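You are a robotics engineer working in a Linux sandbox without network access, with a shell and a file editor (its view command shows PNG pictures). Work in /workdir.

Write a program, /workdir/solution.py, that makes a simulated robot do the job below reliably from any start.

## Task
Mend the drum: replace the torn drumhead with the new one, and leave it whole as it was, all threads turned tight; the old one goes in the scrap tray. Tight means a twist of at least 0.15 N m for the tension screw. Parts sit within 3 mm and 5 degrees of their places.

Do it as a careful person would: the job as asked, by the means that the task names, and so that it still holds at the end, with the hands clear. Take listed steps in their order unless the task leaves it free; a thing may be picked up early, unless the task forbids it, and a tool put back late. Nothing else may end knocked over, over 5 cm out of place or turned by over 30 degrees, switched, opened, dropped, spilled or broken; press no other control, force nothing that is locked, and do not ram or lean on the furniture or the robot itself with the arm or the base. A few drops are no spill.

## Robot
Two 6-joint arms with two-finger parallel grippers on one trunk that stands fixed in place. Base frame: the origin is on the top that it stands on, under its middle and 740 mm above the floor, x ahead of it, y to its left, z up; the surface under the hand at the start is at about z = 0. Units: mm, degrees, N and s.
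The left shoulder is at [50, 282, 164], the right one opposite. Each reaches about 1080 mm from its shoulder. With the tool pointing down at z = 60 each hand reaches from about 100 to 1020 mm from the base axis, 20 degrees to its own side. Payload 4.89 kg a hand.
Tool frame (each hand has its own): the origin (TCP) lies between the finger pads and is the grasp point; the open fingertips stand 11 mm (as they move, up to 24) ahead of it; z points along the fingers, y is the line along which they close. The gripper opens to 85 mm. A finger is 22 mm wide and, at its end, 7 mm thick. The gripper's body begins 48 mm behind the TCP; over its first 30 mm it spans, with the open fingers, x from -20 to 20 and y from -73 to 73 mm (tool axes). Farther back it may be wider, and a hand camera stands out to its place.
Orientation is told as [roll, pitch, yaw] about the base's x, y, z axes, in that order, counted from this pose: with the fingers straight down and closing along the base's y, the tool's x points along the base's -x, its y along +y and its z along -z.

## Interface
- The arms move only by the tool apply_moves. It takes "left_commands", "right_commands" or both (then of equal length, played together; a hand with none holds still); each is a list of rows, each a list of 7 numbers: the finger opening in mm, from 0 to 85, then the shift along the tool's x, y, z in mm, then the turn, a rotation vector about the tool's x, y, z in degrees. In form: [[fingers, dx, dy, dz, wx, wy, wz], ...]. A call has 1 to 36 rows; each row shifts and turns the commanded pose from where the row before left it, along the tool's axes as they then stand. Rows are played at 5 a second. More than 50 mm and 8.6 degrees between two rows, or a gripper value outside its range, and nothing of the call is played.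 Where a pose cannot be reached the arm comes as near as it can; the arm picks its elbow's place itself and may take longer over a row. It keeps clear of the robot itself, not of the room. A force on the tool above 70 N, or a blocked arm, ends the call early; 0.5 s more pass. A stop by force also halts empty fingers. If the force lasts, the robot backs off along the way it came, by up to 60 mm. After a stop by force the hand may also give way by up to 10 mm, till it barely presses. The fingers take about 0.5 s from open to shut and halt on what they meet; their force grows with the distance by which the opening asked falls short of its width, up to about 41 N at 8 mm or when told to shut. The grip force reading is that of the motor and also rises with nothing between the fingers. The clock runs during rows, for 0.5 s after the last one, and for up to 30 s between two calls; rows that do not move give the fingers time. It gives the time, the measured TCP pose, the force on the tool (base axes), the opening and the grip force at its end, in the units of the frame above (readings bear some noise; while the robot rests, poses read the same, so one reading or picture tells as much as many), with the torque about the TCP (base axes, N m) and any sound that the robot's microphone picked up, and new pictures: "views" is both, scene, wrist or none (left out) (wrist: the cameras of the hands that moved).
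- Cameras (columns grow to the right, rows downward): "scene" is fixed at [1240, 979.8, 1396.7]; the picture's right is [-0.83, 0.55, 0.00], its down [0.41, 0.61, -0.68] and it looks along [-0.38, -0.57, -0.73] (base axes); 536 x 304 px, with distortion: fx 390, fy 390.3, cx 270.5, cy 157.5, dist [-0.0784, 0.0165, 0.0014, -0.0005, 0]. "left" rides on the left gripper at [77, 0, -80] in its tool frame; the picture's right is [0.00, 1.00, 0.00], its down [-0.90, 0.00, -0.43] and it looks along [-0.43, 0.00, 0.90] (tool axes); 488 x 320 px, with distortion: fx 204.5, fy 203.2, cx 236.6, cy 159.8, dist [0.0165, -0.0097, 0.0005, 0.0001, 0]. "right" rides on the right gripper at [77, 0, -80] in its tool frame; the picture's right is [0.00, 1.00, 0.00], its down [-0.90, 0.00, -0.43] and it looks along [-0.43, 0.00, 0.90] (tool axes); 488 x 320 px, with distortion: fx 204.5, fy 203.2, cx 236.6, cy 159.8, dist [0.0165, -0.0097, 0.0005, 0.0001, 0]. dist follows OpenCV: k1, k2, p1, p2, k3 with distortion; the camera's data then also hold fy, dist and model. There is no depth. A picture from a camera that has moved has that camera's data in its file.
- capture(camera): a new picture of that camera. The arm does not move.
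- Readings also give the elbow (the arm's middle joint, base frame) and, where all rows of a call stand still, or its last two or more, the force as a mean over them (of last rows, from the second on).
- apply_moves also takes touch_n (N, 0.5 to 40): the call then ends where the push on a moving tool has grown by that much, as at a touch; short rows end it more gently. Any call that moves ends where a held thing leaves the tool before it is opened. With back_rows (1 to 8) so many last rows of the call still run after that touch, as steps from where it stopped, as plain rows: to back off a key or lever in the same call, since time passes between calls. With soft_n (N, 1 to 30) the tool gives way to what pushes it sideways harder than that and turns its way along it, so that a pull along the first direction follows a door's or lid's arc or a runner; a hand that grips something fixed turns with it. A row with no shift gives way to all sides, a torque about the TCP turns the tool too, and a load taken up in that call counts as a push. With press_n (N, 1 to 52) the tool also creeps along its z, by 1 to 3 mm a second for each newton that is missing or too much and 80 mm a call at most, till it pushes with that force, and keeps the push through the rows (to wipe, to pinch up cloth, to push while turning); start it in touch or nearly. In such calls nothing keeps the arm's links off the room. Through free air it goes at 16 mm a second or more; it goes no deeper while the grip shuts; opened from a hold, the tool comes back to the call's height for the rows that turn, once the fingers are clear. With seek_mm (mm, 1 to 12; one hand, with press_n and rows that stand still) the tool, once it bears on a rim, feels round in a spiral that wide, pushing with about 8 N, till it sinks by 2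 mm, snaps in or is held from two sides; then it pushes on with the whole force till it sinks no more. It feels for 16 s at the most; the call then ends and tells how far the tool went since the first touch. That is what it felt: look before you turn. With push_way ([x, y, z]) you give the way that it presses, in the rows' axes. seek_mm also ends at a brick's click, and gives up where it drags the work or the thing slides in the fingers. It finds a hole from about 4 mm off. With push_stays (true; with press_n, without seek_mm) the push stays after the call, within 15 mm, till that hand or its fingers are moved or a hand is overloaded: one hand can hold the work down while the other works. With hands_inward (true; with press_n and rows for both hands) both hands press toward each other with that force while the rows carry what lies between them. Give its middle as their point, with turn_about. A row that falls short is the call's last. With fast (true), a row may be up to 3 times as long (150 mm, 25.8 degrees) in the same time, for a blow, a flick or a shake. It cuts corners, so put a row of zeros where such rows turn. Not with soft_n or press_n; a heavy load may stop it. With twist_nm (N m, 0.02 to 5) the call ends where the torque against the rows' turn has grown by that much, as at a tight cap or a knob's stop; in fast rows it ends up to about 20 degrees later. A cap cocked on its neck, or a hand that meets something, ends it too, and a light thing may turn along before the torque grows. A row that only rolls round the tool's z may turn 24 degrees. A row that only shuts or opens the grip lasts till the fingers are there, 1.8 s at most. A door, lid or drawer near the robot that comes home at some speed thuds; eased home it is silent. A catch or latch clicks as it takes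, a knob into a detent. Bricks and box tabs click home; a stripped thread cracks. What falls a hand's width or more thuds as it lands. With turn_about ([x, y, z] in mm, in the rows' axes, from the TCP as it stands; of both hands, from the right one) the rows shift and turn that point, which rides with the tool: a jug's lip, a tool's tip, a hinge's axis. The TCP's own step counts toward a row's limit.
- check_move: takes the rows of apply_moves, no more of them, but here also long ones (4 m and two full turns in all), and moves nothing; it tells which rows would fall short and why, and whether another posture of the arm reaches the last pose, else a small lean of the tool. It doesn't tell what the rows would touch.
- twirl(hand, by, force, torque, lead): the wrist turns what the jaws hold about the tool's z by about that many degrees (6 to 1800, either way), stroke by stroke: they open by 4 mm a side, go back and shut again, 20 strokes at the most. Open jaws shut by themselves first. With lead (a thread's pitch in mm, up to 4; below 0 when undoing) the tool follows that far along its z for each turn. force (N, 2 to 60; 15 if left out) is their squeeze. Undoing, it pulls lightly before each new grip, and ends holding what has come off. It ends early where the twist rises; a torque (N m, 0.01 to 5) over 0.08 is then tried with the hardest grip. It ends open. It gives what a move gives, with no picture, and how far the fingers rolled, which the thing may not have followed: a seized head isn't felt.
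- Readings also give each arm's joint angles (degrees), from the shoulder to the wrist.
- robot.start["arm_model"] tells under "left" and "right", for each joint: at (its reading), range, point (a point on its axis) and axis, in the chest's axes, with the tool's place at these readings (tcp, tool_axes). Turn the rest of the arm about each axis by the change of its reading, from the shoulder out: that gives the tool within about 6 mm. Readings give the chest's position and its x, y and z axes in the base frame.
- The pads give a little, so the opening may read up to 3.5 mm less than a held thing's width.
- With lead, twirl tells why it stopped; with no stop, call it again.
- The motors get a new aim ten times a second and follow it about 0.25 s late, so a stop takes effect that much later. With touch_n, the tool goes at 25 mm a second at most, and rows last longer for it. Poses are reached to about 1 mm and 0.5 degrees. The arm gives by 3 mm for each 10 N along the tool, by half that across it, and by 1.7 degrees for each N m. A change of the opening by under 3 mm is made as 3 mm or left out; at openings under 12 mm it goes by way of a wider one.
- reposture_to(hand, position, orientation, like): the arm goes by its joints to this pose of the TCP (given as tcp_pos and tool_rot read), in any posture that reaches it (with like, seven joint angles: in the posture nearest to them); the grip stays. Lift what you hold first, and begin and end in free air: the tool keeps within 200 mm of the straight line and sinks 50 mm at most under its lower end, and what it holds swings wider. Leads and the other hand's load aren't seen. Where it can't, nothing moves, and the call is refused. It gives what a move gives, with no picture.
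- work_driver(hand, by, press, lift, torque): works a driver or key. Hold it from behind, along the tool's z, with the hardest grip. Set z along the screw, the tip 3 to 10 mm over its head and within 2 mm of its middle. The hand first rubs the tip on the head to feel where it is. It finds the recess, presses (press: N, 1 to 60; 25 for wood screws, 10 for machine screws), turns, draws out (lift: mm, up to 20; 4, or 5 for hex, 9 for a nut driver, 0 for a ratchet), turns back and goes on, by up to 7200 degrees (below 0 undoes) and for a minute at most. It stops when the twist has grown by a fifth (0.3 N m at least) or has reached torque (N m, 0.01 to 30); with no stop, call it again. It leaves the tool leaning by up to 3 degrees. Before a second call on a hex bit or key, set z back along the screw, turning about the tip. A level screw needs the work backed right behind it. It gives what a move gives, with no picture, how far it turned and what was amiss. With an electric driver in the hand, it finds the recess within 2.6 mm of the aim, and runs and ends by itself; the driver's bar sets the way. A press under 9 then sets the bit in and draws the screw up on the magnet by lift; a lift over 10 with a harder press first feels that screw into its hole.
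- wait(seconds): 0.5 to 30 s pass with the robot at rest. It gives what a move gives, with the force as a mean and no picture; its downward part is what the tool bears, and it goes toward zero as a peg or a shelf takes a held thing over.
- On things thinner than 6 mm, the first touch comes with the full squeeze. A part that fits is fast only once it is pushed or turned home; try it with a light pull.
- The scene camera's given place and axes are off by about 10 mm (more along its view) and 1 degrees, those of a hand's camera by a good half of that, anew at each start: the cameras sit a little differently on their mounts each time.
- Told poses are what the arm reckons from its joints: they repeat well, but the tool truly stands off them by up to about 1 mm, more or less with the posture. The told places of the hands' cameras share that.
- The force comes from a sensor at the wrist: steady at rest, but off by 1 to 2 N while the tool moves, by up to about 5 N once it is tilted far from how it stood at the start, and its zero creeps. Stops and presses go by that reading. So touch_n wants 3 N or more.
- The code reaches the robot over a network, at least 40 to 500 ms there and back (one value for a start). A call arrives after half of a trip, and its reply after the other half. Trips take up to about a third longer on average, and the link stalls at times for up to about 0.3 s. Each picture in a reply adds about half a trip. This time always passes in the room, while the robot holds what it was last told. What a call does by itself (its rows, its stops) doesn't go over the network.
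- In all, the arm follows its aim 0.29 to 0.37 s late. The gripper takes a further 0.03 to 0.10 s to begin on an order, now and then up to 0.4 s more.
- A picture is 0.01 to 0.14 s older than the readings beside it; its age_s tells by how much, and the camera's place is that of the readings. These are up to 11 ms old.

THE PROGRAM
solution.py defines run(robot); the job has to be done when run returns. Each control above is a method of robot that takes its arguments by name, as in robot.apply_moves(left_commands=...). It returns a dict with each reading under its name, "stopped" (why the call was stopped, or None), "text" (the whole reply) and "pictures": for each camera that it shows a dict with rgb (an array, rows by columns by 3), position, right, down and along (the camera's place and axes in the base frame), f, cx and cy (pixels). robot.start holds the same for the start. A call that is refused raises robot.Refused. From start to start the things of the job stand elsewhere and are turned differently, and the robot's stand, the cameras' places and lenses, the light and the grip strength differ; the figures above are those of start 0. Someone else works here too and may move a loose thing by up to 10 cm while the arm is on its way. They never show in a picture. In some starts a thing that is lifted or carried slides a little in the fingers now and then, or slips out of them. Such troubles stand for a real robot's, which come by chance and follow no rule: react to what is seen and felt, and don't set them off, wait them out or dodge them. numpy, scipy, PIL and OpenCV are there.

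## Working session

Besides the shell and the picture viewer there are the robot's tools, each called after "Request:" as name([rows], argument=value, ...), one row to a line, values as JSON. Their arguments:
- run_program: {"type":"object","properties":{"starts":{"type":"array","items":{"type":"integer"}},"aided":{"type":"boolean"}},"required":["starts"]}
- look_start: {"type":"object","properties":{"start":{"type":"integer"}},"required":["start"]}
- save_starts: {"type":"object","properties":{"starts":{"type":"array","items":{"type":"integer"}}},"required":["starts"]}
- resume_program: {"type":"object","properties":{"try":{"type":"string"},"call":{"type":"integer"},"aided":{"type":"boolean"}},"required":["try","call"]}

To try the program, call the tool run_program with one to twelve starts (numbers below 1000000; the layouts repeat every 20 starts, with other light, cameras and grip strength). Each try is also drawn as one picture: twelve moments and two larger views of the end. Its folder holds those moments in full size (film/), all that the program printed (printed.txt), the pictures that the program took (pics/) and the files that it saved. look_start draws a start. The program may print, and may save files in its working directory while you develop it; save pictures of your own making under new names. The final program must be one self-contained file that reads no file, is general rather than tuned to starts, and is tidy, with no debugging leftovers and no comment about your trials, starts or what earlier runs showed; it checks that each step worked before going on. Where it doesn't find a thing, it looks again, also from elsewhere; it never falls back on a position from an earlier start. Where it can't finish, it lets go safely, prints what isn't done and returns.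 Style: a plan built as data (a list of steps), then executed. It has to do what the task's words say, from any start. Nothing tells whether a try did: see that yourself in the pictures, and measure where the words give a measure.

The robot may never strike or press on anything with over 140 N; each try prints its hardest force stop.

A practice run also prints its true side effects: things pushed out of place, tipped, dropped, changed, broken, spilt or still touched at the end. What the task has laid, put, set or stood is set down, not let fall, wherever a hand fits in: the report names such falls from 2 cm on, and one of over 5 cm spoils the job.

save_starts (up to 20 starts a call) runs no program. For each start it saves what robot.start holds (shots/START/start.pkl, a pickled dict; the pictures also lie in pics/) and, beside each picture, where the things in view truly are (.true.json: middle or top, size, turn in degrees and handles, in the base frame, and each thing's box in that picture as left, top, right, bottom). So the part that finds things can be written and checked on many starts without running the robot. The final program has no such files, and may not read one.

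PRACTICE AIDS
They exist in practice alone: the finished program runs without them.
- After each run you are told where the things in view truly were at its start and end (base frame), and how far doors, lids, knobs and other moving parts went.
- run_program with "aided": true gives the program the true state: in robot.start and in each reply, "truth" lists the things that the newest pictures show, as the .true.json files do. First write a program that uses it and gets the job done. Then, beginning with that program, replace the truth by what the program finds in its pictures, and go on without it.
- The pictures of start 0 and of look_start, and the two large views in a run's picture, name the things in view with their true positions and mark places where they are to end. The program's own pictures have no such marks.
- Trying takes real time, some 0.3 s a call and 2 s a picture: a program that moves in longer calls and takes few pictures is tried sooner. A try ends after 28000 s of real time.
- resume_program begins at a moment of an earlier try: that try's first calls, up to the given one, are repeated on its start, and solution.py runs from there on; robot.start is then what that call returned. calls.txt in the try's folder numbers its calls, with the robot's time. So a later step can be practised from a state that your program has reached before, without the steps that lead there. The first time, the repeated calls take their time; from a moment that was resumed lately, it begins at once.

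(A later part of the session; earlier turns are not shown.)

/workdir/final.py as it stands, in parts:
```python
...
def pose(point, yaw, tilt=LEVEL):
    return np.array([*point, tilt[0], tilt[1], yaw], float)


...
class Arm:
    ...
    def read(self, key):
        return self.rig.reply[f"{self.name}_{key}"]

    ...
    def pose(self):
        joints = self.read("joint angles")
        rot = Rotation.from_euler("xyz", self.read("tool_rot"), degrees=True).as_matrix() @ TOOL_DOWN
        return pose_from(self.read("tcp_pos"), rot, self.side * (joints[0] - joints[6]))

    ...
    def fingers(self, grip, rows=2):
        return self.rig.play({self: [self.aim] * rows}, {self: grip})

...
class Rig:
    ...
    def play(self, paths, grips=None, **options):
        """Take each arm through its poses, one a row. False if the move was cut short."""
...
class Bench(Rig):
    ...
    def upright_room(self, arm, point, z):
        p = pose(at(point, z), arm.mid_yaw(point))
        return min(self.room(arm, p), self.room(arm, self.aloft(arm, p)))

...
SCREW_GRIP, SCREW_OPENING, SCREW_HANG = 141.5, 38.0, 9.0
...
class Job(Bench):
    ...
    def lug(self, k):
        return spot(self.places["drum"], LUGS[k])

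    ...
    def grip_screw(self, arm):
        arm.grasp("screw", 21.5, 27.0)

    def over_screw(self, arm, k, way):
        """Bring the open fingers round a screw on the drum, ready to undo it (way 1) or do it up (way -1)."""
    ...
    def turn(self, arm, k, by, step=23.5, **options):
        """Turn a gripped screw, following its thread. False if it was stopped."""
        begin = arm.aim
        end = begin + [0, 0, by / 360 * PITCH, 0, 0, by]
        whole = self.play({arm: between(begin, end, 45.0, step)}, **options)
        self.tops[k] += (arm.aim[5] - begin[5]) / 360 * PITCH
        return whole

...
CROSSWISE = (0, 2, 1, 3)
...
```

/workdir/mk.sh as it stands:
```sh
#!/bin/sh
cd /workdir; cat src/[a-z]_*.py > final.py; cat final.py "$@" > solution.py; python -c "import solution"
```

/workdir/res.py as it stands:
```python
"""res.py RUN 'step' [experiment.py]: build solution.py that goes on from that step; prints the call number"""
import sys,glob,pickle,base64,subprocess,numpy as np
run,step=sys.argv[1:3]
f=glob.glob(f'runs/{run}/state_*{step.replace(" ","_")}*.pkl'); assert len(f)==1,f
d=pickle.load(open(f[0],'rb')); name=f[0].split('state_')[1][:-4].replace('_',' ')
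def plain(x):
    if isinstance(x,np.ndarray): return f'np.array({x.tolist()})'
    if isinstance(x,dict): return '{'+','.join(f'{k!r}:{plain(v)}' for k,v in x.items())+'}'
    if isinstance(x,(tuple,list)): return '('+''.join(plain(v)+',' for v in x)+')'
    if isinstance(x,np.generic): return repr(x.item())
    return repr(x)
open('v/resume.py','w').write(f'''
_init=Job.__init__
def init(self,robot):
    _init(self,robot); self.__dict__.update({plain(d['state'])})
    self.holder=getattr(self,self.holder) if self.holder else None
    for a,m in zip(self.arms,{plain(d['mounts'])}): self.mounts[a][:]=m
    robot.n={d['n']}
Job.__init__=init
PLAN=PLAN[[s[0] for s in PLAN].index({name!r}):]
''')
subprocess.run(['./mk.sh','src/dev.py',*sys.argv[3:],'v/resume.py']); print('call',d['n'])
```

```bash
cd /workdir && sed -n '/STEP run screw 2 down/,/STEP run screw 4/p' runs/045_start313/log.txt | tail -8 | cut -c1-200;  sed -n '/STEP tighten screw 3/,/STEP slide/p' runs/045_start313/log.txt | cut -c1-330; sed -n '/STEP probe 1/,/STEP probe 3/p' runs/046_start313/log.txt | cut -c1-420
```

```text
#579 t=1477.3 l [661.3, -46.5, 140.2] [-0.1, 0.0, 172.4] F [-0.36, -0.27, 0.47] T [0.09, -0.09, -0.04] o 38.4 0.0 
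#580 t=1478.6 l [660.8, -47.3, 140.2] [-0.1, 0.0, 172.4] F [-0.5, -0.7, 0.4] T [0.12, -0.07, -0.04] o 38.4 0.1 
#581 t=1482.4 l [660.8, -47.3, 139.8] [-0.4, -0.3, 132.0] F [-0.1, -0.5, 0.3] T [0.08, -0.02, -0.02] o 38.4 0.1 
#582 t=1483.7 l [660.5, -47.2, 141.8] [0.1, 0.3, 132.4] F [-0.3, -0.3, 0.1] T [0.06, -0.04, -0.05] o 38.4 0.0 
#583 t=1485.3 l [661.3, -46.7, 142.1] [-0.2, 0.3, 132.5] F [0.88, 1.29, 0.71] T [0.15, -0.11, -0.04] o 24.1 45.1 
#584 t=1488.1 l [661.4, -46.8, 141.6] [-0.1, 0.0, -40.4] F [1.8, -1.6, 0.6] T [0.1, -0.16, -0.21] o 24.4 44.6 {'twist_nm': 0.1} stopped in row 9 (left hand): the torque grew by the amount asked
#585 t=1489.9 l [660.6, -46.0, 141.6] [-0.1, 0.0, -38.8] F [-0.29, -0.92, 0.11] T [0.13, -0.06, -0.04] o 38.1 0.1 
== STEP run screw 4 down call 585 
== STEP tighten screw 3 call 634 
#635 t=1610.3 l [584.9, -92.9, 307.0] [-0.2, 0.1, 115.9] F [-0.3, -0.3, 0.4] T [0.06, -0.03, -0.05] o 38.1 0.0 
#636 view v0636l [('drum', [598.0, -121.0, 50.0], 95.0, 0), ('new', [598.0, -120.0, 92.0], 109.0, 0), ('hoop', [598.0, -120.0, 102.0], 95.0, 0), ('crew', [525.0, -59.0, 94.0], 169.0, 0), ('crew', [537.0, -194.0, 94.0], -171.0, 0), ('crew', [672.0, -183.0, 94.0], 159.0, 0), ('crew', [660.0, -47.0, 94.0], -172.0, 0), ('tor', [453.
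   fit 150 0.86 1.0 [599.5, -121.0, -40.2] was [599.5, -121.1, -40.4]
   pin 24 0.84 [525.4, -59.0] off [-0.8, 0.1]
#637 t=1613.2 l [524.0, -60.1, 229.8] [0.0, 0.0, 126.3] F [-0.1, -0.6, 0.3] T [0.11, -0.01, -0.03] o 38.1 0.0 
#638 t=1617.8 l [525.1, -59.3, 141.6] [0.0, -0.1, 125.7] F [-0.4, -0.4, 0.6] T [0.06, -0.07, -0.03] o 38.1 0.0 {'touch_n': 5.0}
#639 t=1619.4 l [525.1, -59.3, 141.8] [0.0, -0.1, 125.7] F [-0.29, -0.41, 1.19] T [0.06, -0.05, -0.03] o 24.4 44.6 
#640 t=1620.5 l [525.1, -59.3, 141.8] [0.0, -0.1, 124.3] F [-0.3, -0.2, 0.5] T [0.05, -0.07, -0.2] o 24.4 44.5 {'twist_nm': 0.08} stopped in row 2 (left hand): the torque grew by the amount asked
#641 t=1622.2 l [525.1, -59.3, 141.7] [0.0, -0.1, 125.5] F [-0.26, -0.5, 0.55] T [0.06, -0.05, -0.03] o 38.1 0.1 
#642 t=1623.4 l [525.1, -59.3, 141.7] [0.0, -0.1, 126.9] F [-0.1, -0.5, 0.4] T [0.08, -0.02, -0.04] o 38.1 0.1 
#643 t=1625.1 l [525.0, -59.3, 141.7] [0.0, -0.1, 126.9] F [-0.12, -0.56, 0.37] T [0.08, 0.0, -0.04] o 38.1 0.1 
#644 t=1626.7 l [525.0, -59.3, 141.8] [0.1, 0.0, 126.9] F [-0.19, -0.5, 0.93] T [0.08, -0.07, -0.02] o 24.4 44.4 
#645 t=1627.9 l [525.1, -59.3, 141.8] [0.1, -0.1, 123.1] F [-0.3, -0.4, 0.5] T [0.06, -0.07, 0.16] o 24.4 44.5 
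#646 t=1629.2 l [525.1, -59.3, 141.8] [0.1, -0.1, 120.8] F [0.0, -0.5, 0.4] T [0.08, -0.03, 0.19] o 24.4 44.6 
#647 t=1630.4 l [525.1, -59.2, 141.8] [0.1, -0.1, 118.3] F [0.5, -0.2, 0.4] T [0.04, 0.05, 0.21] o 24.4 44.7 
#648 t=1631.7 l [525.1, -59.2, 141.8] [0.1, -0.1, 115.6] F [-0.2, -0.5, 0.6] T [0.1, -0.03, 0.23] o 24.4 44.5 
#649 t=1633.3 l [525.0, -59.2, 141.7] [0.1, -0.1, 115.2] F [0.16, -0.55, 0.59] T [0.06, -0.01, -0.04] o 38.1 0.1 
== STEP tighten screw 2 call 649 
#650 t=1635.3 l [587.2, -91.2, 307.0] [0.1, -0.1, 115.2] F [0.0, -0.3, 0.1] T [0.05, -0.02, -0.05] o 38.1 0.0 
#651 view v0651l [('drum', [598.0, -121.0, 50.0], 95.0, 0), ('new', [598.0, -120.0, 92.0], 109.0, 0), ('hoop', [598.0, -120.0, 102.0], 95.0, 0), ('crew', [525.0, -59.0, 94.0], 159.0, 0), ('crew', [537.0, -194.0, 94.0], -171.0, 0), ('crew', [672.0, -183.0, 94.0], 159.0, 0), ('crew', [660.0, -47.0, 94.0], -172.0, 0), ('tor', [453.
   fit 150 0.84 1.0 [599.7, -120.9, -40.2] was [599.5, -121.0, -40.2]
   pin 24 0.84 [662.4, -47.2] off [0.7, 0.4]
#652 t=1638.2 l [662.5, -46.0, 229.9] [0.2, 0.2, 133.0] F [0.0, -0.3, 0.2] T [0.03, -0.02, -0.04] o 38.1 0.0 
#653 t=1642.8 l [662.5, -46.2, 141.5] [0.1, 0.2, 132.5] F [0.0, -0.2, 0.4] T [0.04, -0.01, -0.03] o 38.1 0.1 {'touch_n': 5.0}
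#654 t=1644.1 l [662.0, -47.2, 142.0] [-0.2, -0.2, 132.5] F [-0.2, -0.3, 0.3] T [0.05, -0.04, -0.05] o 38.1 0.0 
#655 t=1645.7 l [661.4, -48.0, 142.1] [0.0, -0.1, 132.4] F [-2.05, -1.73, 0.89] T [0.0, -0.03, -0.05] o 24.9 44.9 
#656 t=1646.9 l [661.4, -48.0, 142.1] [-0.1, -0.1, 130.4] F [-1.1, -0.7, 0.5] T [0.07, -0.11, -0.23] o 24.9 45.7 {'twist_nm': 0.08} stopped in row 2 (left hand): the torque grew by the amount asked
#657 t=1648.5 l [661.4, -48.0, 142.0] [-0.1, -0.1, 131.8] F [-0.15, -0.29, 0.32] T [0.04, -0.03, -0.03] o 38.4 0.0 
#658 t=1649.8 l [661.4, -48.1, 142.0] [-0.1, -0.1, 133.8] F [0.2, -0.1, 0.2] T [0.03, 0.01, -0.04] o 38.4 0.2 
#659 t=1651.4 l [661.4, -48.0, 142.0] [-0.1, -0.1, 133.8] F [0.01, -0.34, 0.3] T [0.11, -0.01, -0.04] o 38.4 0.0 
#660 t=1653.0 l [661.4, -48.0, 142.2] [-0.1, -0.1, 133.8] F [-0.14, 0.05, 0.94] T [0.07, -0.01, -0.03] o 24.9 44.8 
#661 t=1654.2 l [661.4, -48.0, 142.2] [-0.1, -0.1, 130.2] F [0.0, -0.6, 0.3] T [0.09, 0.01, 0.18] o 24.9 44.8 
#662 t=1655.4 l [661.3, -48.0, 142.2] [-0.1, -0.1, 127.5] F [-0.2, -0.7, 0.6] T [0.08, -0.01, 0.23] o 24.9 44.4 
#663 t=1657.0 l [661.3, -48.0, 142.1] [-0.1, -0.1, 127.0] F [-0.15, -0.67, 0.51] T [0.1, -0.05, -0.04] o 38.4 0.0 
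== STEP tighten screw 4 call 663 
#664 t=1659.1 l [582.9, -98.0, 307.4] [-0.2, 0.0, 127.0] F [0.3, -0.6, 0.2] T [0.09, 0.05, -0.05] o 38.4 0.1 
#665 view v0665l [('drum', [598.0, -120.0, 50.0], 95.0, 0), ('new', [599.0, -119.0, 92.0], 109.0, 0), ('hoop', [599.0, -120.0, 102.0], 95.0, 0), ('crew', [525.0, -58.0, 94.0], 158.0, 0), ('crew', [536.0, -194.0, 94.0], -171.0, 0), ('crew', [672.0, -182.0, 94.0], 159.0, 0), ('crew', [660.0, -47.0, 94.0], -179.0, 0), ('tor', [453.
   fit 150 0.81 0.98 [599.8, -119.8, -40.6] was [599.7, -120.9, -40.2]
   pin 24 0.96 [536.8, -194.2] off [-0.6, -1.5]
#666 t=1661.9 l [537.9, -196.1, 229.9] [0.1, -0.2, 118.5] F [0.5, -0.9, 0.3] T [0.13, 0.04, -0.03] o 38.4 0.0 
#667 t=1666.5 l [537.7, -195.1, 141.5] [0.0, 0.0, 118.1] F [0.1, -0.3, 0.4] T [0.05, -0.01, -0.04] o 38.4 0.1 {'touch_n': 5.0}
#668 t=1667.7 l [537.5, -193.7, 141.2] [0.0, 0.0, 118.1] F [0.0, -0.6, 0.5] T [0.09, 0.0, -0.04] o 38.4 0.0 
#669 t=1669.0 l [536.6, -194.6, 141.5] [0.0, 0.0, 117.6] F [-0.1, -0.2, 0.4] T [0.03, -0.02, -0.04] o 38.4 0.1 
#670 t=1670.6 l [536.7, -194.4, 141.7] [0.0, 0.0, 117.6] F [0.1, 0.22, 0.66] T [0.08, -0.02, -0.03] o 24.4 45.3 
#671 t=1671.8 l [536.7, -194.4, 141.7] [0.0, 0.0, 115.6] F [0.1, -0.2, 0.4] T [0.07, -0.03, -0.15] o 24.4 44.5 {'twist_nm': 0.08} stopped in row 2 (left hand): the torque grew by the amount asked
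#672 t=1673.5 l [536.7, -194.4, 141.6] [0.0, 0.0, 115.9] F [-0.22, -0.52, 0.26] T [0.1, -0.05, -0.04] o 38.1 0.0 
#673 t=1674.7 l [536.7, -194.4, 141.6] [0.0, 0.0, 118.0] F [-0.3, -0.3, 0.3] T [0.04, -0.06, -0.05] o 38.1 0.2 
#674 t=1676.3 l [536.7, -194.5, 141.6] [0.0, 0.0, 118.0] F [-0.47, -0.3, 0.32] T [0.04, -0.05, -0.05] o 38.1 0.1 
#675 t=1678.0 l [536.6, -194.4, 141.8] [0.0, 0.0, 118.0] F [-0.65, 0.07, 0.88] T [0.05, -0.09, -0.06] o 24.9 44.5 
#676 t=1679.2 l [536.6, -194.4, 141.8] [0.0, 0.0, 114.3] F [-0.3, -0.3, 0.0] T [0.05, -0.02, 0.11] o 24.9 44.8 
#677 t=1680.4 l [536.6, -194.4, 141.8] [0.0, 0.0, 112.0] F [-0.4, -0.4, 0.3] T [0.05, -0.03, 0.1] o 24.4 45.0 
#678 t=1681.7 l [536.5, -194.4, 141.8] [0.0, 0.0, 109.3] F [-0.4, -0.5, 0.4] T [0.06, -0.03, 0.14] o 24.4 45.2 
#679 t=1683.0 l [536.5, -194.5, 141.8] [0.0, 0.0, 107.0] F [-0.4, -0.3, 0.5] T [0.02, -0.03, 0.16] o 24.4 45.3 
#680 t=1684.2 l [536.5, -194.5, 141.8] [0.0, 0.0, 104.5] F [-0.3, -0.3, 0.3] T [0.03, -0.02, 0.18] o 24.4 44.6 
#681 t=1685.4 l [536.5, -194.5, 141.8] [0.0, 0.0, 102.1] F [-0.5, -1.1, 0.4] T [0.13, -0.04, 0.21] o 24.4 44.8 
#682 t=1687.0 l [536.5, -194.5, 141.8] [0.0, 0.0, 101.5] F [-0.34, -0.79, 0.47] T [0.1, -0.05, -0.04] o 38.1 0.1 
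== STEP slide the drum back call 682 
== STEP probe 1 call 732 
#733 t=1764.0 l [607.8, -89.9, 306.6] [0.2, 0.0, 76.0] F [-0.4, -0.5, 0.2] T [0.07, -0.07, -0.05] o 38.1 0.1 
#734 view v0734l [('drum', [598.0, -121.0, 50.0], 95.0, 0), ('new', [599.0, -120.0, 92.0], 109.0, 0), ('hoop', [599.0, -120.0, 102.0], 95.0, 0), ('crew', [525.0, -59.0, 94.0], -177.0, 0), ('crew', [537.0, -194.0, 94.0], 175.0, 0), ('crew', [672.0, -183.0, 94.0], -180.0, 0), ('crew', [660.0, -47.0, 94.0], -179.0, 0), ('tor', [453.0, 297.0, 14.0], 97.0, 0), ('tand', [530.0, 73.0, 23.0], 101.0, 0)]
   fit 150 0.81 1.0 [600.2, -120.7, -40.4] was [600.4, -120.6, -40.4]
   pin 24 0.78 [662.4, -47.3] off [-0.1, 0.3]
#735 t=1766.8 l [662.5, -47.6, 230.1] [-0.2, 0.2, 52.5] F [-0.3, -0.7, 0.3] T [0.11, -0.06, -0.03] o 38.1 0.0 
#736 t=1771.5 l [662.8, -47.1, 141.4] [-0.1, 0.1, 52.1] F [0.3, -0.4, 1.0] T [0.07, 0.03, -0.04] o 38.1 0.0 {'touch_n': 5.0}
#737 t=1773.1 l [662.8, -47.1, 141.6] [-0.1, 0.1, 52.1] F [0.01, -0.47, 0.73] T [0.07, 0.01, -0.04] o 38.1 0.1 
#738 t=1774.8 l [662.6, -46.8, 141.8] [0.0, 0.1, 52.1] F [-1.23, 1.16, 1.22] T [0.1, 0.01, -0.06] o 24.9 45.0 
#739 t=1776.1 l [662.5, -46.9, 141.8] [0.0, 0.1, 51.3] F [-0.5, -0.5, 0.9] T [0.08, -0.02, 0.13] o 24.9 45.0 
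#740 t=1777.4 l [662.6, -46.8, 141.8] [0.0, 0.1, 50.1] F [0.2, -0.3, 0.3] T [0.05, -0.01, 0.13] o 24.4 45.3 
#741 t=1778.6 l [662.6, -46.9, 141.8] [0.0, 0.1, 48.9] F [0.0, -0.6, 0.4] T [0.08, -0.02, 0.18] o 24.4 45.2 
#742 t=1779.8 l [662.7, -46.9, 141.8] [0.0, 0.1, 47.8] F [-0.4, -0.8, 0.4] T [0.11, -0.09, 0.23] o 24.4 44.5 
#743 t=1781.0 l [662.6, -46.8, 141.8] [0.0, 0.1, 49.3] F [0.0, -0.2, 0.6] T [0.08, -0.02, -0.27] o 24.4 44.8 
#744 t=1782.2 l [662.6, -46.8, 141.8] [0.0, 0.1, 52.1] F [0.1, -0.1, 0.5] T [0.09, 0.03, -0.25] o 24.4 45.0 
#745 t=1783.5 l [662.5, -46.8, 141.8] [0.0, 0.1, 54.6] F [-0.1, -0.3, 0.6] T [0.09, -0.01, -0.22] o 24.4 45.2 
#746 t=1784.7 l [662.5, -46.7, 141.8] [0.0, 0.1, 56.9] F [-0.6, 0.2, 2.7] T [0.06, -0.03, -0.19] o 24.4 44.9 
#747 t=1786.0 l [662.4, -46.7, 141.8] [0.0, 0.1, 59.7] F [-0.8, -0.3, 2.4] T [0.13, -0.05, -0.17] o 24.4 45.2 
#748 t=1787.2 l [662.4, -46.7, 141.8] [0.0, 0.1, 62.0] F [-0.8, 0.1, 2.9] T [0.06, -0.05, -0.14] o 24.4 45.1 
#749 t=1788.4 l [662.3, -46.6, 141.9] [0.0, 0.1, 64.8] F [-0.8, -0.4, 3.1] T [0.13, -0.06, -0.1] o 24.4 44.6 
#750 t=1789.7 l [662.3, -46.6, 141.9] [0.1, 0.1, 67.3] F [-3.4, 2.3, 3.3] T [0.08, -0.01, -0.08] o 24.4 44.3 
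#751 t=1790.9 l [662.2, -46.7, 142.1] [0.1, 0.0, 69.9] F [-3.7, 2.7, 3.4] T [0.05, -0.03, -0.06] o 24.4 45.0 
#752 t=1792.1 l [662.2, -46.7, 142.1] [0.1, 0.0, 72.4] F [-3.6, 2.7, 3.5] T [0.03, -0.03, -0.06] o 24.4 45.1 
#753 t=1793.4 l [662.2, -46.7, 142.1] [0.1, 0.0, 75.0] F [-3.8, 2.7, 3.4] T [0.04, -0.04, -0.06] o 24.4 44.3 
#754 t=1794.6 l [662.1, -46.7, 142.1] [0.1, 0.0, 77.5] F [-3.7, 2.6, 3.3] T [0.05, -0.01, -0.05] o 24.4 44.4 
#755 t=1795.8 l [662.1, -46.7, 142.1] [0.2, 0.0, 79.8] F [-4.0, 2.6, 2.9] T [0.03, -0.07, -0.08] o 24.4 45.3 
#756 t=1797.2 l [662.0, -46.7, 142.1] [0.2, 0.0, 82.4] F [-3.8, 2.6, 3.3] T [0.06, -0.01, -0.06] o 24.4 44.8 
#757 t=1799.2 l [662.0, -46.6, 142.0] [0.2, 0.0, 82.5] F [-0.11, -0.36, 0.35] T [0.05, -0.01, -0.03] o 38.1 0.0 
== STEP probe 3 call 757 
```

```bash
cd /workdir && cat > v/exp_tight.py <<'E'

def probe(job,k,steps):
    arm = max(job.arms, key=lambda arm: min(job.upright_room(arm, job.lug(k), SCREW_GRIP), 30.0))
    start=job.over_screw(arm,k,-0.5); us=[]
    for _ in range(4): arm.fingers(arm.grip,1); us.append(arm.twist)
    u=np.mean(us); job.grip_screw(arm); out=[]; y0=arm.pose[5]
    for s in steps:
        job.turn(arm,k,s); out.append((round(arm.pose[5]-y0,1),round(arm.twist-u,2)))
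    job.play({arm:[arm.aim]*3}); out.append((999,round(arm.twist-u,2)))
    arm.fingers(SCREW_OPENING); print(k,' '.join(f'{a}:{b}' for a,b in out))
PLAN=[s for s in PLAN if 'tighten' in s[0]]+[(f'probe {k}',probe,k,[-0.7]*3) for k in CROSSWISE]+[(f'undo {k}',probe,k,[2.0]*18) for k in (1,0,3,2)]
E
python res.py 045_start313 'tighten screw 1' v/exp_tight.py
```

```text
call 619
```

Request:
resume_program(try="045_start313", call=619, aided=true)

```text
start 313: the program ran to its end; ended at 1958 s after 241 calls; force stops 0; side effects: none; picture: runs/047_start313/film.png
truly, at the start (base frame, mm): small drum middle [592.0, -119.0, 50.0], turned 97.0 degrees; new drumhead middle [416.0, -329.0, 40.0], turned 94.0 degrees; drum hoop middle [592.0, -119.0, 102.0], turned 97.0 degrees; tension screw middle [516.0, -59.0, 94.0], turned 97.0 degrees; tension screw middle [532.0, -194.0, 94.0], turned 97.0 degrees; tension screw middle [667.0, -178.0, 94.0], turned 97.0 degrees; tension screw middle [651.0, -44.0, 94.0], turned 97.0 degrees; torn drumhead middle [592.0, -119.0, 92.0], turned 97.0 degrees; scrap tray top [454.0, 298.0, 5.0], turned 97.0 degrees; screw stand middle [524.0, 74.0, 23.0], turned 101.0 degrees; drumhead stand middle [416.0, -329.0, 24.0], turned 94.0 degrees; scrap tray middle [454.0, 298.0, 14.0], turned 97.0 degrees; drum leaflet middle [200.0, -75.0, 133.0], turned 90.0 degrees
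truly, at the end (base frame, mm): small drum middle [599.0, -121.0, 50.0], turned 94.0 degrees; new drumhead middle [600.0, -120.0, 92.0], turned 108.0 degrees; drum hoop middle [600.0, -120.0, 102.0], turned 94.0 degrees; tension screw middle [527.0, -58.0, 94.0], turned -172.0 degrees; tension screw middle [537.0, -193.0, 94.0], turned -153.0 degrees; tension screw middle [672.0, -184.0, 94.0], turned -173.0 degrees; tension screw middle [662.0, -48.0, 94.0], turned -143.0 degrees; torn drumhead middle [453.0, 297.0, 14.0], turned 97.0 degrees; scrap tray top [454.0, 298.0, 5.0], turned 97.0 degrees; screw stand middle [530.0, 73.0, 23.0], turned 101.0 degrees; drumhead stand middle [416.0, -329.0, 24.0], turned 94.0 degrees; drum leaflet middle [200.0, -75.0, 133.0], turned 90.0 degrees; scrap tray middle [454.0, 298.0, 14.0], turned 97.0 degrees
0 -0.1:0.22 -0.9:0.26 -1.5:0.26 999:0.25
2 0.0:0.23 -0.6:0.27 -1.6:0.28 999:0.26
1 -0.3:0.12 -1.1:0.12 -1.9:0.15 999:0.11
3 0.0:0.26 -1.0:0.27 -1.5:0.28 999:0.27
1 1.6:-0.25 3.5:-0.24 5.7:-0.21 7.5:-0.19 9.7:-0.16 11.5:-0.14 13.7:-0.12 15.6:-0.1 17.7:-0.08 19.6:-0.05 21.7:-0.05 23.7:-0.04 26.0:-0.04 27.9:-0.04 30.0:-0.04 31.9:-0.04 33.9:-0.04 35.9:-0.05 999:-0.05
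0 1.9:-0.14 3.6:-0.16 5.5:-0.22 7.7:-0.27 9.3:-0.26 11.4:-0.25 13.6:-0.2 15.9:-0.18 17.7:-0.16 20.0:-0.14 21.9:-0.12 23.7:-0.08 26.0:-0.08 28.0:-0.06 30.0:-0.03 32.0:-0.05 34.1:-0.05 36.1:-0.05 999:-0.05
3 1.5:-0.27 3.6:-0.23 5.6:-0.21 7.7:-0.19 9.6:-0.16 11.6:-0.13 13.6:-0.13 15.7:-0.1 17.7:-0.08 19.8:-0.05 21.7:-0.04 23.8:-0.02 25.7:-0.02 27.6:-0.03 29.8:-0.02 31.8:-0.03 33.7:-0.02 35.7:-0.02 999:-0.02
2 1.3:-0.26 3.4:-0.26 5.2:-0.27 7.4:-0.26 9.5:-0.24 11.4:-0.22 13.5:-0.18 15.6:-0.16 17.7:-0.15 19.5:-0.12 21.7:-0.1 23.6:-0.08 25.7:-0.06 27.8:-0.03 29.8:-0.03 31.8:-0.03 33.8:-0.03 35.8:-0.03 999:-0.02
The drum is mended.
time 1958.0 calls 860 cpu 8
```

```bash
cd /workdir && ./mk.sh && awk 'length>120' final.py; cmp final.py solution.py && cp -r src v/src_048; python -m pyflakes solution.py 2>&1 | head; python - <<'E'
import ast,re
s=open('solution.py').read(); t=ast.parse(s)
names=set()
for n in ast.walk(t):
    if isinstance(n,(ast.FunctionDef,ast.ClassDef)): names.add(n.name)
for n in t.body:
    if isinstance(n,ast.Assign):
        for x in ast.walk(n):
            if isinstance(x,ast.Name) and isinstance(x.ctx,ast.Store): names.add(x.id)
print([n for n in names if len(re.findall(r'\b'+n+r'\b',s))<2])
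E
wc -l solution.py; grep -n "open(\|truth\|start[0-9]\|trial" solution.py
```

```text
python3.13: No module named pyflakes
['__add__']
1993 solution.py
621:            trial = state.copy()
622:            trial[free] += change * unit
623:            placed = shape.put(trial, trial[3], trial[4:])
```

Request:
run_program(starts=[400,401,402,403,404,405,406,407,408,409,410,411])

```text
start 400: the program ran to its end; ended at 1520 s after 703 calls; force stops 0; side effects: none; picture: runs/048_start400/film.png
truly, at the start (base frame, mm): small drum middle [576.0, -76.0, 50.0], turned 91.0 degrees; new drumhead middle [446.0, -312.0, 40.0], turned 84.0 degrees; drum hoop middle [576.0, -76.0, 102.0], turned 91.0 degrees; tension screw middle [506.0, -9.0, 94.0], turned 91.0 degrees; tension screw middle [509.0, -145.0, 94.0], turned 91.0 degrees; tension screw middle [645.0, -142.0, 94.0], turned 91.0 degrees; tension screw middle [642.0, -6.0, 94.0], turned 91.0 degrees; torn drumhead middle [576.0, -76.0, 92.0], turned 91.0 degrees; scrap tray top [468.0, 286.0, 5.0], turned 83.0 degrees; scrap tray middle [468.0, 286.0, 14.0], turned 83.0 degrees; screw stand middle [466.0, 64.0, 23.0], turned 81.0 degrees; drumhead stand middle [446.0, -312.0, 24.0], turned 84.0 degrees; drum leaflet middle [200.0, -75.0, 133.0], turned 90.0 degrees
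truly, at the end (base frame, mm): small drum middle [575.0, -79.0, 50.0], turned 92.0 degrees; new drumhead middle [574.0, -79.0, 92.0], turned 93.0 degrees; drum hoop middle [574.0, -79.0, 102.0], turned 92.0 degrees; tension screw middle [505.0, -13.0, 94.0], turned 176.0 degrees; tension screw middle [509.0, -149.0, 94.0], turned 169.0 degrees; tension screw middle [644.0, -145.0, 94.0], turned 177.0 degrees; tension screw middle [640.0, -9.0, 94.0], turned -176.0 degrees; torn drumhead middle [466.0, 288.0, 14.0], turned 122.0 degrees; scrap tray top [468.0, 286.0, 5.0], turned 83.0 degrees; drumhead stand middle [446.0, -312.0, 24.0], turned 84.0 degrees; drum leaflet middle [200.0, -75.0, 133.0], turned 90.0 degrees; scrap tray middle [468.0, 286.0, 14.0], turned 83.0 degrees
find the things: the pictures of the left camera do not agree
The drum is mended.

start 401: the program ran to its end; ended at 1466 s after 680 calls; force stops 0; side effects: none; picture: runs/048_start401/film.png
truly, at the start (base frame, mm): small drum middle [614.0, -225.0, 50.0], turned 99.0 degrees; new drumhead middle [410.0, -320.0, 40.0], turned 90.0 degrees; drum hoop middle [614.0, -225.0, 102.0], turned 99.0 degrees; tension screw middle [537.0, -168.0, 94.0], turned 99.0 degrees; tension screw middle [558.0, -302.0, 94.0], turned 99.0 degrees; tension screw middle [692.0, -281.0, 94.0], turned 99.0 degrees; tension screw middle [671.0, -147.0, 94.0], turned 99.0 degrees; torn drumhead middle [614.0, -225.0, 92.0], turned 99.0 degrees; scrap tray top [464.0, 273.0, 5.0], turned 107.0 degrees; drumhead stand middle [410.0, -320.0, 24.0], turned 90.0 degrees; screw stand middle [548.0, 63.0, 23.0], turned 112.0 degrees; drum leaflet middle [201.0, -77.0, 133.0],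 turned 91.0 degrees
truly, at the end (base frame, mm): small drum middle [612.0, -221.0, 50.0], turned 97.0 degrees; new drumhead middle [612.0, -221.0, 92.0], turned 114.0 degrees; drum hoop middle [613.0, -222.0, 102.0], turned 97.0 degrees; tension screw middle [536.0, -162.0, 94.0], turned 167.0 degrees; tension screw middle [553.0, -297.0, 94.0], turned 165.0 degrees; tension screw middle [688.0, -280.0, 94.0], turned 170.0 degrees; tension screw middle [670.0, -145.0, 94.0], turned -179.0 degrees; torn drumhead middle [460.0, 274.0, 14.0], turned 99.0 degrees; scrap tray top [464.0, 273.0, 5.0], turned 107.0 degrees; drumhead stand middle [410.0, -320.0, 24.0], turned 90.0 degrees; drum leaflet middle [201.0, -77.0, 133.0], turned 91.0 degrees; scrap tray middle [464.0, 273.0, 14.0], turned 107.0 degrees
The drum is mended.

start 402: the program ran to its end; ended at 1518 s after 693 calls; force stops 0; side effects: none; picture: runs/048_start402/film.png
truly, at the start (base frame, mm): small drum middle [589.0, -124.0, 50.0], turned 89.0 degrees; new drumhead middle [412.0, -318.0, 40.0], turned 88.0 degrees; drum hoop middle [589.0, -124.0, 102.0], turned 89.0 degrees; tension screw middle [522.0, -56.0, 94.0], turned 89.0 degrees; tension screw middle [520.0, -191.0, 94.0], turned 89.0 degrees; tension screw middle [656.0, -193.0, 94.0], turned 89.0 degrees; tension screw middle [658.0, -57.0, 94.0], turned 89.0 degrees; torn drumhead middle [589.0, -124.0, 92.0], turned 89.0 degrees; scrap tray top [475.0, 269.0, 5.0], turned 90.0 degrees; drumhead stand middle [412.0, -318.0, 24.0], turned 88.0 degrees; screw stand middle [466.0, 78.0, 23.0], turned 114.0 degrees; scrap tray middle [475.0, 269.0, 14.0], turned 90.0 degrees; drum leaflet middle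 [200.0, -75.0, 133.0], turned 90.0 degrees
truly, at the end (base frame, mm): small drum middle [586.0, -121.0, 50.0], turned 87.0 degrees; new drumhead middle [586.0, -121.0, 92.0], turned 95.0 degrees; drum hoop middle [586.0, -122.0, 102.0], turned 87.0 degrees; tension screw middle [522.0, -50.0, 94.0], turned 176.0 degrees; tension screw middle [515.0, -185.0, 94.0], turned 168.0 degrees; tension screw middle [651.0, -192.0, 94.0], turned 171.0 degrees; tension screw middle [657.0, -56.0, 94.0], turned 177.0 degrees; torn drumhead middle [476.0, 272.0, 14.0], turned 90.0 degrees; scrap tray top [475.0, 269.0, 5.0], turned 90.0 degrees; drumhead stand middle [412.0, -318.0, 24.0], turned 88.0 degrees; drum leaflet middle [200.0, -75.0, 133.0], turned 90.0 degrees; scrap tray middle [475.0, 269.0, 14.0], turned 90.0 degrees
The drum is mended.

start 403: the program ran to its end; ended at 1603 s after 767 calls; force stops 0; side effects: none; picture: runs/048_start403/film.png
truly, at the start (base frame, mm): small drum middle [468.0, -37.0, 50.0], turned 86.0 degrees; new drumhead middle [429.0, -341.0, 40.0], turned 72.0 degrees; drum hoop middle [468.0, -37.0, 102.0], turned 86.0 degrees; tension screw middle [405.0, 36.0, 94.0], turned 86.0 degrees; tension screw middle [395.0, -99.0, 94.0], turned 86.0 degrees; tension screw middle [531.0, -109.0, 94.0], turned 86.0 degrees; tension screw middle [541.0, 26.0, 94.0], turned 86.0 degrees; torn drumhead middle [468.0, -37.0, 92.0], turned 86.0 degrees; scrap tray top [448.0, 269.0, 5.0], turned 87.0 degrees; screw stand middle [532.0, 112.0, 23.0], turned 86.0 degrees; scrap tray middle [448.0, 269.0, 14.0], turned 87.0 degrees; drumhead stand middle [429.0, -341.0, 24.0], turned 72.0 degrees
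truly, at the end (base frame, mm): small drum middle [467.0, -42.0, 50.0], turned 85.0 degrees; new drumhead middle [466.0, -42.0, 92.0], turned 79.0 degrees; drum hoop middle [467.0, -42.0, 102.0], turned 84.0 degrees; tension screw middle [406.0, 32.0, 94.0], turned 138.0 degrees; tension screw middle [393.0, -103.0, 94.0], turned 168.0 degrees; tension screw middle [528.0, -116.0, 94.0], turned 172.0 degrees; tension screw middle [541.0, 19.0, 94.0], turned -179.0 degrees; torn drumhead middle [447.0, 270.0, 14.0], turned 86.0 degrees; scrap tray top [448.0, 269.0, 5.0], turned 87.0 degrees; drumhead stand middle [429.0, -341.0, 24.0], turned 72.0 degrees; drum leaflet middle [203.0, -60.0, 133.0], turned 90.0 degrees; scrap tray middle [448.0, 269.0, 14.0], turned 87.0 degrees
put in screw 1: the screw does not find its thread
The drum is mended.

start 404: the program ran to its end; ended at 1528 s after 672 calls; force stops 0; side effects: none; picture: runs/048_start404/film.png
truly, at the start (base frame, mm): small drum middle [604.0, -97.0, 50.0], turned 76.0 degrees; new drumhead middle [428.0, -323.0, 40.0], turned 100.0 degrees; drum hoop middle [604.0, -97.0, 102.0], turned 76.0 degrees; tension screw middle [556.0, -15.0, 94.0], turned 76.0 degrees; tension screw middle [522.0, -146.0, 94.0], turned 76.0 degrees; tension screw middle [653.0, -180.0, 94.0], turned 76.0 degrees; tension screw middle [687.0, -48.0, 94.0], turned 76.0 degrees; torn drumhead middle [604.0, -97.0, 92.0], turned 76.0 degrees; scrap tray top [450.0, 292.0, 5.0], turned 96.0 degrees; drumhead stand middle [428.0, -323.0, 24.0], turned 100.0 degrees; screw stand middle [611.0, 101.0, 23.0], turned 79.0 degrees; scrap tray middle [450.0, 292.0, 14.0], turned 96.0 degrees
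truly, at the end (base frame, mm): small drum middle [596.0, -95.0, 50.0], turned 75.0 degrees; new drumhead middle [595.0, -95.0, 92.0], turned 113.0 degrees; drum hoop middle [595.0, -95.0, 102.0], turned 75.0 degrees; tension screw middle [549.0, -12.0, 94.0], turned 161.0 degrees; tension screw middle [513.0, -143.0, 94.0], turned 163.0 degrees; tension screw middle [644.0, -179.0, 94.0], turned 164.0 degrees; tension screw middle [680.0, -48.0, 94.0], turned 152.0 degrees; torn drumhead middle [446.0, 295.0, 14.0], turned 75.0 degrees; scrap tray top [450.0, 292.0, 5.0], turned 96.0 degrees; drumhead stand middle [428.0, -323.0, 24.0], turned 100.0 degrees; drum leaflet middle [198.0, -86.0, 133.0], turned 92.0 degrees; scrap tray middle [450.0, 292.0, 14.0], turned 96.0 degrees
The drum is mended.

start 405: the program ran to its end; ended at 1559 s after 669 calls; force stops 0; side effects: none; picture: runs/048_start405/film.png
truly, at the start (base frame, mm): small drum middle [557.0, -11.0, 50.0], turned 89.0 degrees; new drumhead middle [444.0, -227.0, 40.0], turned 96.0 degrees; drum hoop middle [557.0, -11.0, 102.0], turned 89.0 degrees; tension screw middle [490.0, 58.0, 94.0], turned 89.0 degrees; tension screw middle [487.0, -78.0, 94.0], turned 89.0 degrees; tension screw middle [623.0, -81.0, 94.0], turned 89.0 degrees; tension screw middle [626.0, 55.0, 94.0], turned 89.0 degrees; torn drumhead middle [557.0, -11.0, 92.0], turned 89.0 degrees; scrap tray top [467.0, 350.0, 5.0], turned 85.0 degrees; screw stand middle [514.0, 155.0, 23.0], turned 88.0 degrees; drumhead stand middle [444.0, -227.0, 24.0], turned 96.0 degrees; scrap tray middle [467.0, 350.0, 14.0], turned 85.0 degrees
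truly, at the end (base frame, mm): small drum middle [555.0, -11.0, 50.0], turned 86.0 degrees; new drumhead middle [555.0, -11.0, 92.0], turned 93.0 degrees; drum hoop middle [555.0, -11.0, 102.0], turned 85.0 degrees; tension screw middle [492.0, 62.0, 94.0], turned 172.0 degrees; tension screw middle [482.0, -73.0, 94.0], turned 164.0 degrees; tension screw middle [617.0, -83.0, 94.0], turned 170.0 degrees; tension screw middle [627.0, 52.0, 94.0], turned 149.0 degrees; torn drumhead middle [469.0, 351.0, 14.0], turned 88.0 degrees; scrap tray top [468.0, 349.0, 5.0], turned 85.0 degrees; drumhead stand middle [444.0, -227.0, 24.0], turned 96.0 degrees; scrap tray middle [468.0, 349.0, 14.0], turned 85.0 degrees
The drum is mended.

start 406: the program ran to its end; ended at 1485 s after 665 calls; force stops 0; side effects: none; picture: runs/048_start406/film.png
truly, at the start (base frame, mm): small drum middle [504.0, -89.0, 50.0], turned 58.0 degrees; new drumhead middle [433.0, -343.0, 40.0], turned 79.0 degrees; drum hoop middle [504.0, -89.0, 102.0], turned 58.0 degrees; tension screw middle [483.0, 5.0, 94.0], turned 58.0 degrees; tension screw middle [410.0, -110.0, 94.0], turned 58.0 degrees; tension screw middle [525.0, -183.0, 94.0], turned 58.0 degrees; tension screw middle [598.0, -68.0, 94.0], turned 58.0 degrees; torn drumhead middle [504.0, -89.0, 92.0], turned 58.0 degrees; scrap tray top [470.0, 249.0, 5.0], turned 90.0 degrees; screw stand middle [507.0, 86.0, 23.0], turned 102.0 degrees; scrap tray middle [470.0, 249.0, 14.0], turned 90.0 degrees; drumhead stand middle [433.0, -343.0, 24.0], turned 79.0 degrees
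truly, at the end (base frame, mm): small drum middle [498.0, -89.0, 50.0], turned 60.0 degrees; new drumhead middle [498.0, -88.0, 92.0], turned 93.0 degrees; drum hoop middle [498.0, -88.0, 102.0], turned 60.0 degrees; tension screw middle [472.0, 3.0, 94.0], turned 152.0 degrees; tension screw middle [405.0, -114.0, 94.0], turned 124.0 degrees; tension screw middle [523.0, -182.0, 94.0], turned 137.0 degrees; tension screw middle [590.0, -64.0, 94.0], turned 146.0 degrees; torn drumhead middle [473.0, 250.0, 14.0], turned 60.0 degrees; scrap tray top [470.0, 249.0, 5.0], turned 90.0 degrees; drumhead stand middle [433.0, -343.0, 24.0], turned 79.0 degrees; drum leaflet middle [200.0, -60.0, 133.0], turned 89.0 degrees; scrap tray middle [470.0, 249.0, 14.0], turned 90.0 degrees
The drum is mended.

start 407: the program ran to its end; ended at 1491 s after 687 calls; force stops 0; side effects: none; picture: runs/048_start407/film.png
truly, at the start (base frame, mm): small drum middle [619.0, -139.0, 50.0], turned 86.0 degrees; new drumhead middle [427.0, -371.0, 40.0], turned 100.0 degrees; drum hoop middle [619.0, -139.0, 102.0], turned 86.0 degrees; tension screw middle [556.0, -67.0, 94.0], turned 86.0 degrees; tension screw middle [547.0, -202.0, 94.0], turned 86.0 degrees; tension screw middle [683.0, -211.0, 94.0], turned 86.0 degrees; tension screw middle [691.0, -76.0, 94.0], turned 86.0 degrees; torn drumhead middle [619.0, -139.0, 92.0], turned 86.0 degrees; scrap tray top [457.0, 230.0, 5.0], turned 96.0 degrees; screw stand middle [465.0, 14.0, 23.0], turned 107.0 degrees; scrap tray middle [457.0, 230.0, 14.0], turned 96.0 degrees; drumhead stand middle [427.0, -371.0, 24.0], turned 100.0 degrees; drum leaflet middle [198.0, -112.0, 133.0], turned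 89.0 degrees
truly, at the end (base frame, mm): small drum middle [617.0, -135.0, 50.0], turned 84.0 degrees; new drumhead middle [617.0, -136.0, 92.0], turned 117.0 degrees; drum hoop middle [617.0, -136.0, 102.0], turned 84.0 degrees; tension screw middle [557.0, -61.0, 94.0], turned 170.0 degrees; tension screw middle [543.0, -196.0, 94.0], turned 167.0 degrees; tension screw middle [678.0, -209.0, 94.0], turned 170.0 degrees; tension screw middle [692.0, -74.0, 94.0], turned 180.0 degrees; torn drumhead middle [457.0, 233.0, 14.0], turned 86.0 degrees; scrap tray top [457.0, 230.0, 5.0], turned 96.0 degrees; drum leaflet middle [198.0, -112.0, 133.0], turned 89.0 degrees; drumhead stand middle [427.0, -371.0, 24.0], turned 100.0 degrees; scrap tray middle [457.0, 230.0, 14.0], turned 96.0 degrees
The drum is mended.

start 408: the program ran to its end; ended at 1451 s after 662 calls; force stops 0; side effects: none; picture: runs/048_start408/film.png
truly, at the start (base frame, mm): small drum middle [585.0, -147.0, 50.0], turned 133.0 degrees; new drumhead middle [409.0, -390.0, 40.0], turned 88.0 degrees; drum hoop middle [585.0, -147.0, 102.0], turned 133.0 degrees; tension screw middle [489.0, -144.0, 94.0], turned 133.0 degrees; tension screw middle [581.0, -243.0, 94.0], turned 133.0 degrees; tension screw middle [681.0, -151.0, 94.0], turned 133.0 degrees; tension screw middle [588.0, -51.0, 94.0], turned 133.0 degrees; torn drumhead middle [585.0, -147.0, 92.0], turned 133.0 degrees; scrap tray top [457.0, 214.0, 5.0], turned 107.0 degrees; scrap tray middle [457.0, 214.0, 14.0], turned 107.0 degrees; screw stand middle [560.0, 13.0, 23.0], turned 91.0 degrees; drum leaflet middle [205.0, -152.0, 133.0], turned 90.0 degrees; drumhead stand middle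 [409.0, -390.0, 24.0], turned 88.0 degrees
truly, at the end (base frame, mm): small drum middle [582.0, -142.0, 50.0], turned 132.0 degrees; new drumhead middle [582.0, -142.0, 92.0], turned 108.0 degrees; drum hoop middle [582.0, -142.0, 102.0], turned 132.0 degrees; tension screw middle [486.0, -137.0, 94.0], turned -140.0 degrees; tension screw middle [577.0, -238.0, 94.0], turned -140.0 degrees; tension screw middle [678.0, -147.0, 94.0], turned -150.0 degrees; tension screw middle [587.0, -46.0, 94.0], turned -97.0 degrees; torn drumhead middle [458.0, 216.0, 14.0], turned 134.0 degrees; scrap tray top [457.0, 214.0, 5.0], turned 107.0 degrees; drum leaflet middle [206.0, -152.0, 133.0], turned 90.0 degrees; drumhead stand middle [409.0, -390.0, 24.0], turned 88.0 degrees; scrap tray middle [457.0, 214.0, 14.0], turned 107.0 degrees
The drum is mended.

start 409: the program ran to its end; ended at 1474 s after 662 calls; force stops 0; side effects: none; picture: runs/048_start409/film.png
truly, at the start (base frame, mm): small drum middle [574.0, 29.0, 50.0], turned 76.0 degrees; new drumhead middle [445.0, -214.0, 40.0], turned 68.0 degrees; drum hoop middle [574.0, 29.0, 102.0], turned 76.0 degrees; tension screw middle [525.0, 112.0, 94.0], turned 76.0 degrees; tension screw middle [492.0, -20.0, 94.0], turned 76.0 degrees; tension screw middle [623.0, -53.0, 94.0], turned 76.0 degrees; tension screw middle [657.0, 78.0, 94.0], turned 76.0 degrees; torn drumhead middle [574.0, 29.0, 92.0], turned 76.0 degrees; scrap tray top [450.0, 371.0, 5.0], turned 107.0 degrees; scrap tray middle [450.0, 371.0, 14.0], turned 107.0 degrees; screw stand middle [476.0, 188.0, 23.0], turned 93.0 degrees; drumhead stand middle [445.0, -214.0, 24.0], turned 68.0 degrees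; drum leaflet middle [197.0, -29.0, 133.0], turned 89.0 degrees
truly, at the end (base frame, mm): small drum middle [575.0, 32.0, 50.0], turned 73.0 degrees; new drumhead middle [575.0, 32.0, 92.0], turned 66.0 degrees; drum hoop middle [575.0, 32.0, 102.0], turned 73.0 degrees; tension screw middle [529.0, 117.0, 94.0], turned 146.0 degrees; tension screw middle [490.0, -13.0, 94.0], turned 149.0 degrees; tension screw middle [620.0, -53.0, 94.0], turned 174.0 degrees; tension screw middle [659.0, 77.0, 94.0], turned 158.0 degrees; torn drumhead middle [451.0, 372.0, 14.0], turned 75.0 degrees; scrap tray top [450.0, 371.0, 5.0], turned 107.0 degrees; drumhead stand middle [445.0, -214.0, 24.0], turned 68.0 degrees; scrap tray middle [450.0, 371.0, 14.0], turned 107.0 degrees; drum leaflet middle [197.0, -29.0, 133.0], turned 89.0 degrees; screw stand middle [476.0, 188.0, 23.0], turned 93.0 degrees
The drum is mended.

start 410: the program ran to its end; ended at 1582 s after 677 calls; force stops 0; side effects: none; picture: runs/048_start410/film.png
truly, at the start (base frame, mm): small drum middle [581.0, -45.0, 50.0], turned 101.0 degrees; new drumhead middle [402.0, -285.0, 40.0], turned 90.0 degrees; drum hoop middle [581.0, -45.0, 102.0], turned 101.0 degrees; tension screw middle [501.0, 9.0, 94.0], turned 101.0 degrees; tension screw middle [527.0, -124.0, 94.0], turned 101.0 degrees; tension screw middle [661.0, -98.0, 94.0], turned 101.0 degrees; tension screw middle [634.0, 35.0, 94.0], turned 101.0 degrees; torn drumhead middle [581.0, -45.0, 92.0], turned 101.0 degrees; scrap tray top [463.0, 348.0, 5.0], turned 99.0 degrees; screw stand middle [570.0, 166.0, 23.0], turned 85.0 degrees; drumhead stand middle [402.0, -285.0, 24.0], turned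 90.0 degrees; scrap tray middle [463.0, 348.0, 14.0], turned 99.0 degrees; drum leaflet middle [200.0, -25.0, 133.0], turned 90.0 degrees
truly, at the end (base frame, mm): small drum middle [583.0, -44.0, 50.0], turned 99.0 degrees; new drumhead middle [583.0, -44.0, 92.0], turned 89.0 degrees; drum hoop middle [583.0, -44.0, 102.0], turned 99.0 degrees; tension screw middle [505.0, 12.0, 94.0], turned 179.0 degrees; tension screw middle [527.0, -122.0, 94.0], turned -164.0 degrees; tension screw middle [661.0, -100.0, 94.0], turned 160.0 degrees; tension screw middle [639.0, 34.0, 94.0], turned -176.0 degrees; torn drumhead middle [466.0, 349.0, 14.0], turned 101.0 degrees; scrap tray top [463.0, 348.0, 5.0], turned 99.0 degrees; drumhead stand middle [402.0, -285.0, 24.0], turned 90.0 degrees; scrap tray middle [463.0, 348.0, 14.0], turned 99.0 degrees; drum leaflet middle [200.0, -25.0, 133.0], turned 90.0 degrees
The drum is mended.

start 411: the program ran to its end; ended at 1554 s after 690 calls; force stops 0; side effects: none; picture: runs/048_start411/film.png
truly, at the start (base frame, mm): small drum middle [540.0, -55.0, 50.0], turned 109.0 degrees; new drumhead middle [433.0, -312.0, 40.0], turned 79.0 degrees; drum hoop middle [540.0, -55.0, 102.0], turned 109.0 degrees; tension screw middle [454.0, -13.0, 94.0], turned 109.0 degrees; tension screw middle [498.0, -141.0, 94.0], turned 109.0 degrees; tension screw middle [626.0, -97.0, 94.0], turned 109.0 degrees; tension screw middle [582.0, 31.0, 94.0], turned 109.0 degrees; torn drumhead middle [540.0, -55.0, 92.0], turned 109.0 degrees; scrap tray top [451.0, 276.0, 5.0], turned 103.0 degrees; drumhead stand middle [433.0, -312.0, 24.0], turned 79.0 degrees; screw stand middle [488.0, 107.0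, 23.0], turned 93.0 degrees; scrap tray middle [451.0, 276.0, 14.0], turned 103.0 degrees
truly, at the end (base frame, mm): small drum middle [535.0, -54.0, 50.0], turned 107.0 degrees; new drumhead middle [535.0, -54.0, 92.0], turned 87.0 degrees; drum hoop middle [535.0, -54.0, 102.0], turned 107.0 degrees; tension screw middle [450.0, -9.0, 94.0], turned 129.0 degrees; tension screw middle [490.0, -138.0, 94.0], turned 180.0 degrees; tension screw middle [620.0, -99.0, 94.0], turned -168.0 degrees; tension screw middle [580.0, 31.0, 94.0], turned -175.0 degrees; torn drumhead middle [453.0, 276.0, 14.0], turned 108.0 degrees; scrap tray top [451.0, 276.0, 5.0], turned 103.0 degrees; drumhead stand middle [433.0, -312.0, 24.0], turned 79.0 degrees; drum leaflet middle [199.0, -60.0, 133.0], turned 89.0 degrees; scrap tray middle [451.0, 276.0, 14.0], turned 103.0 degrees
The drum is mended.
```

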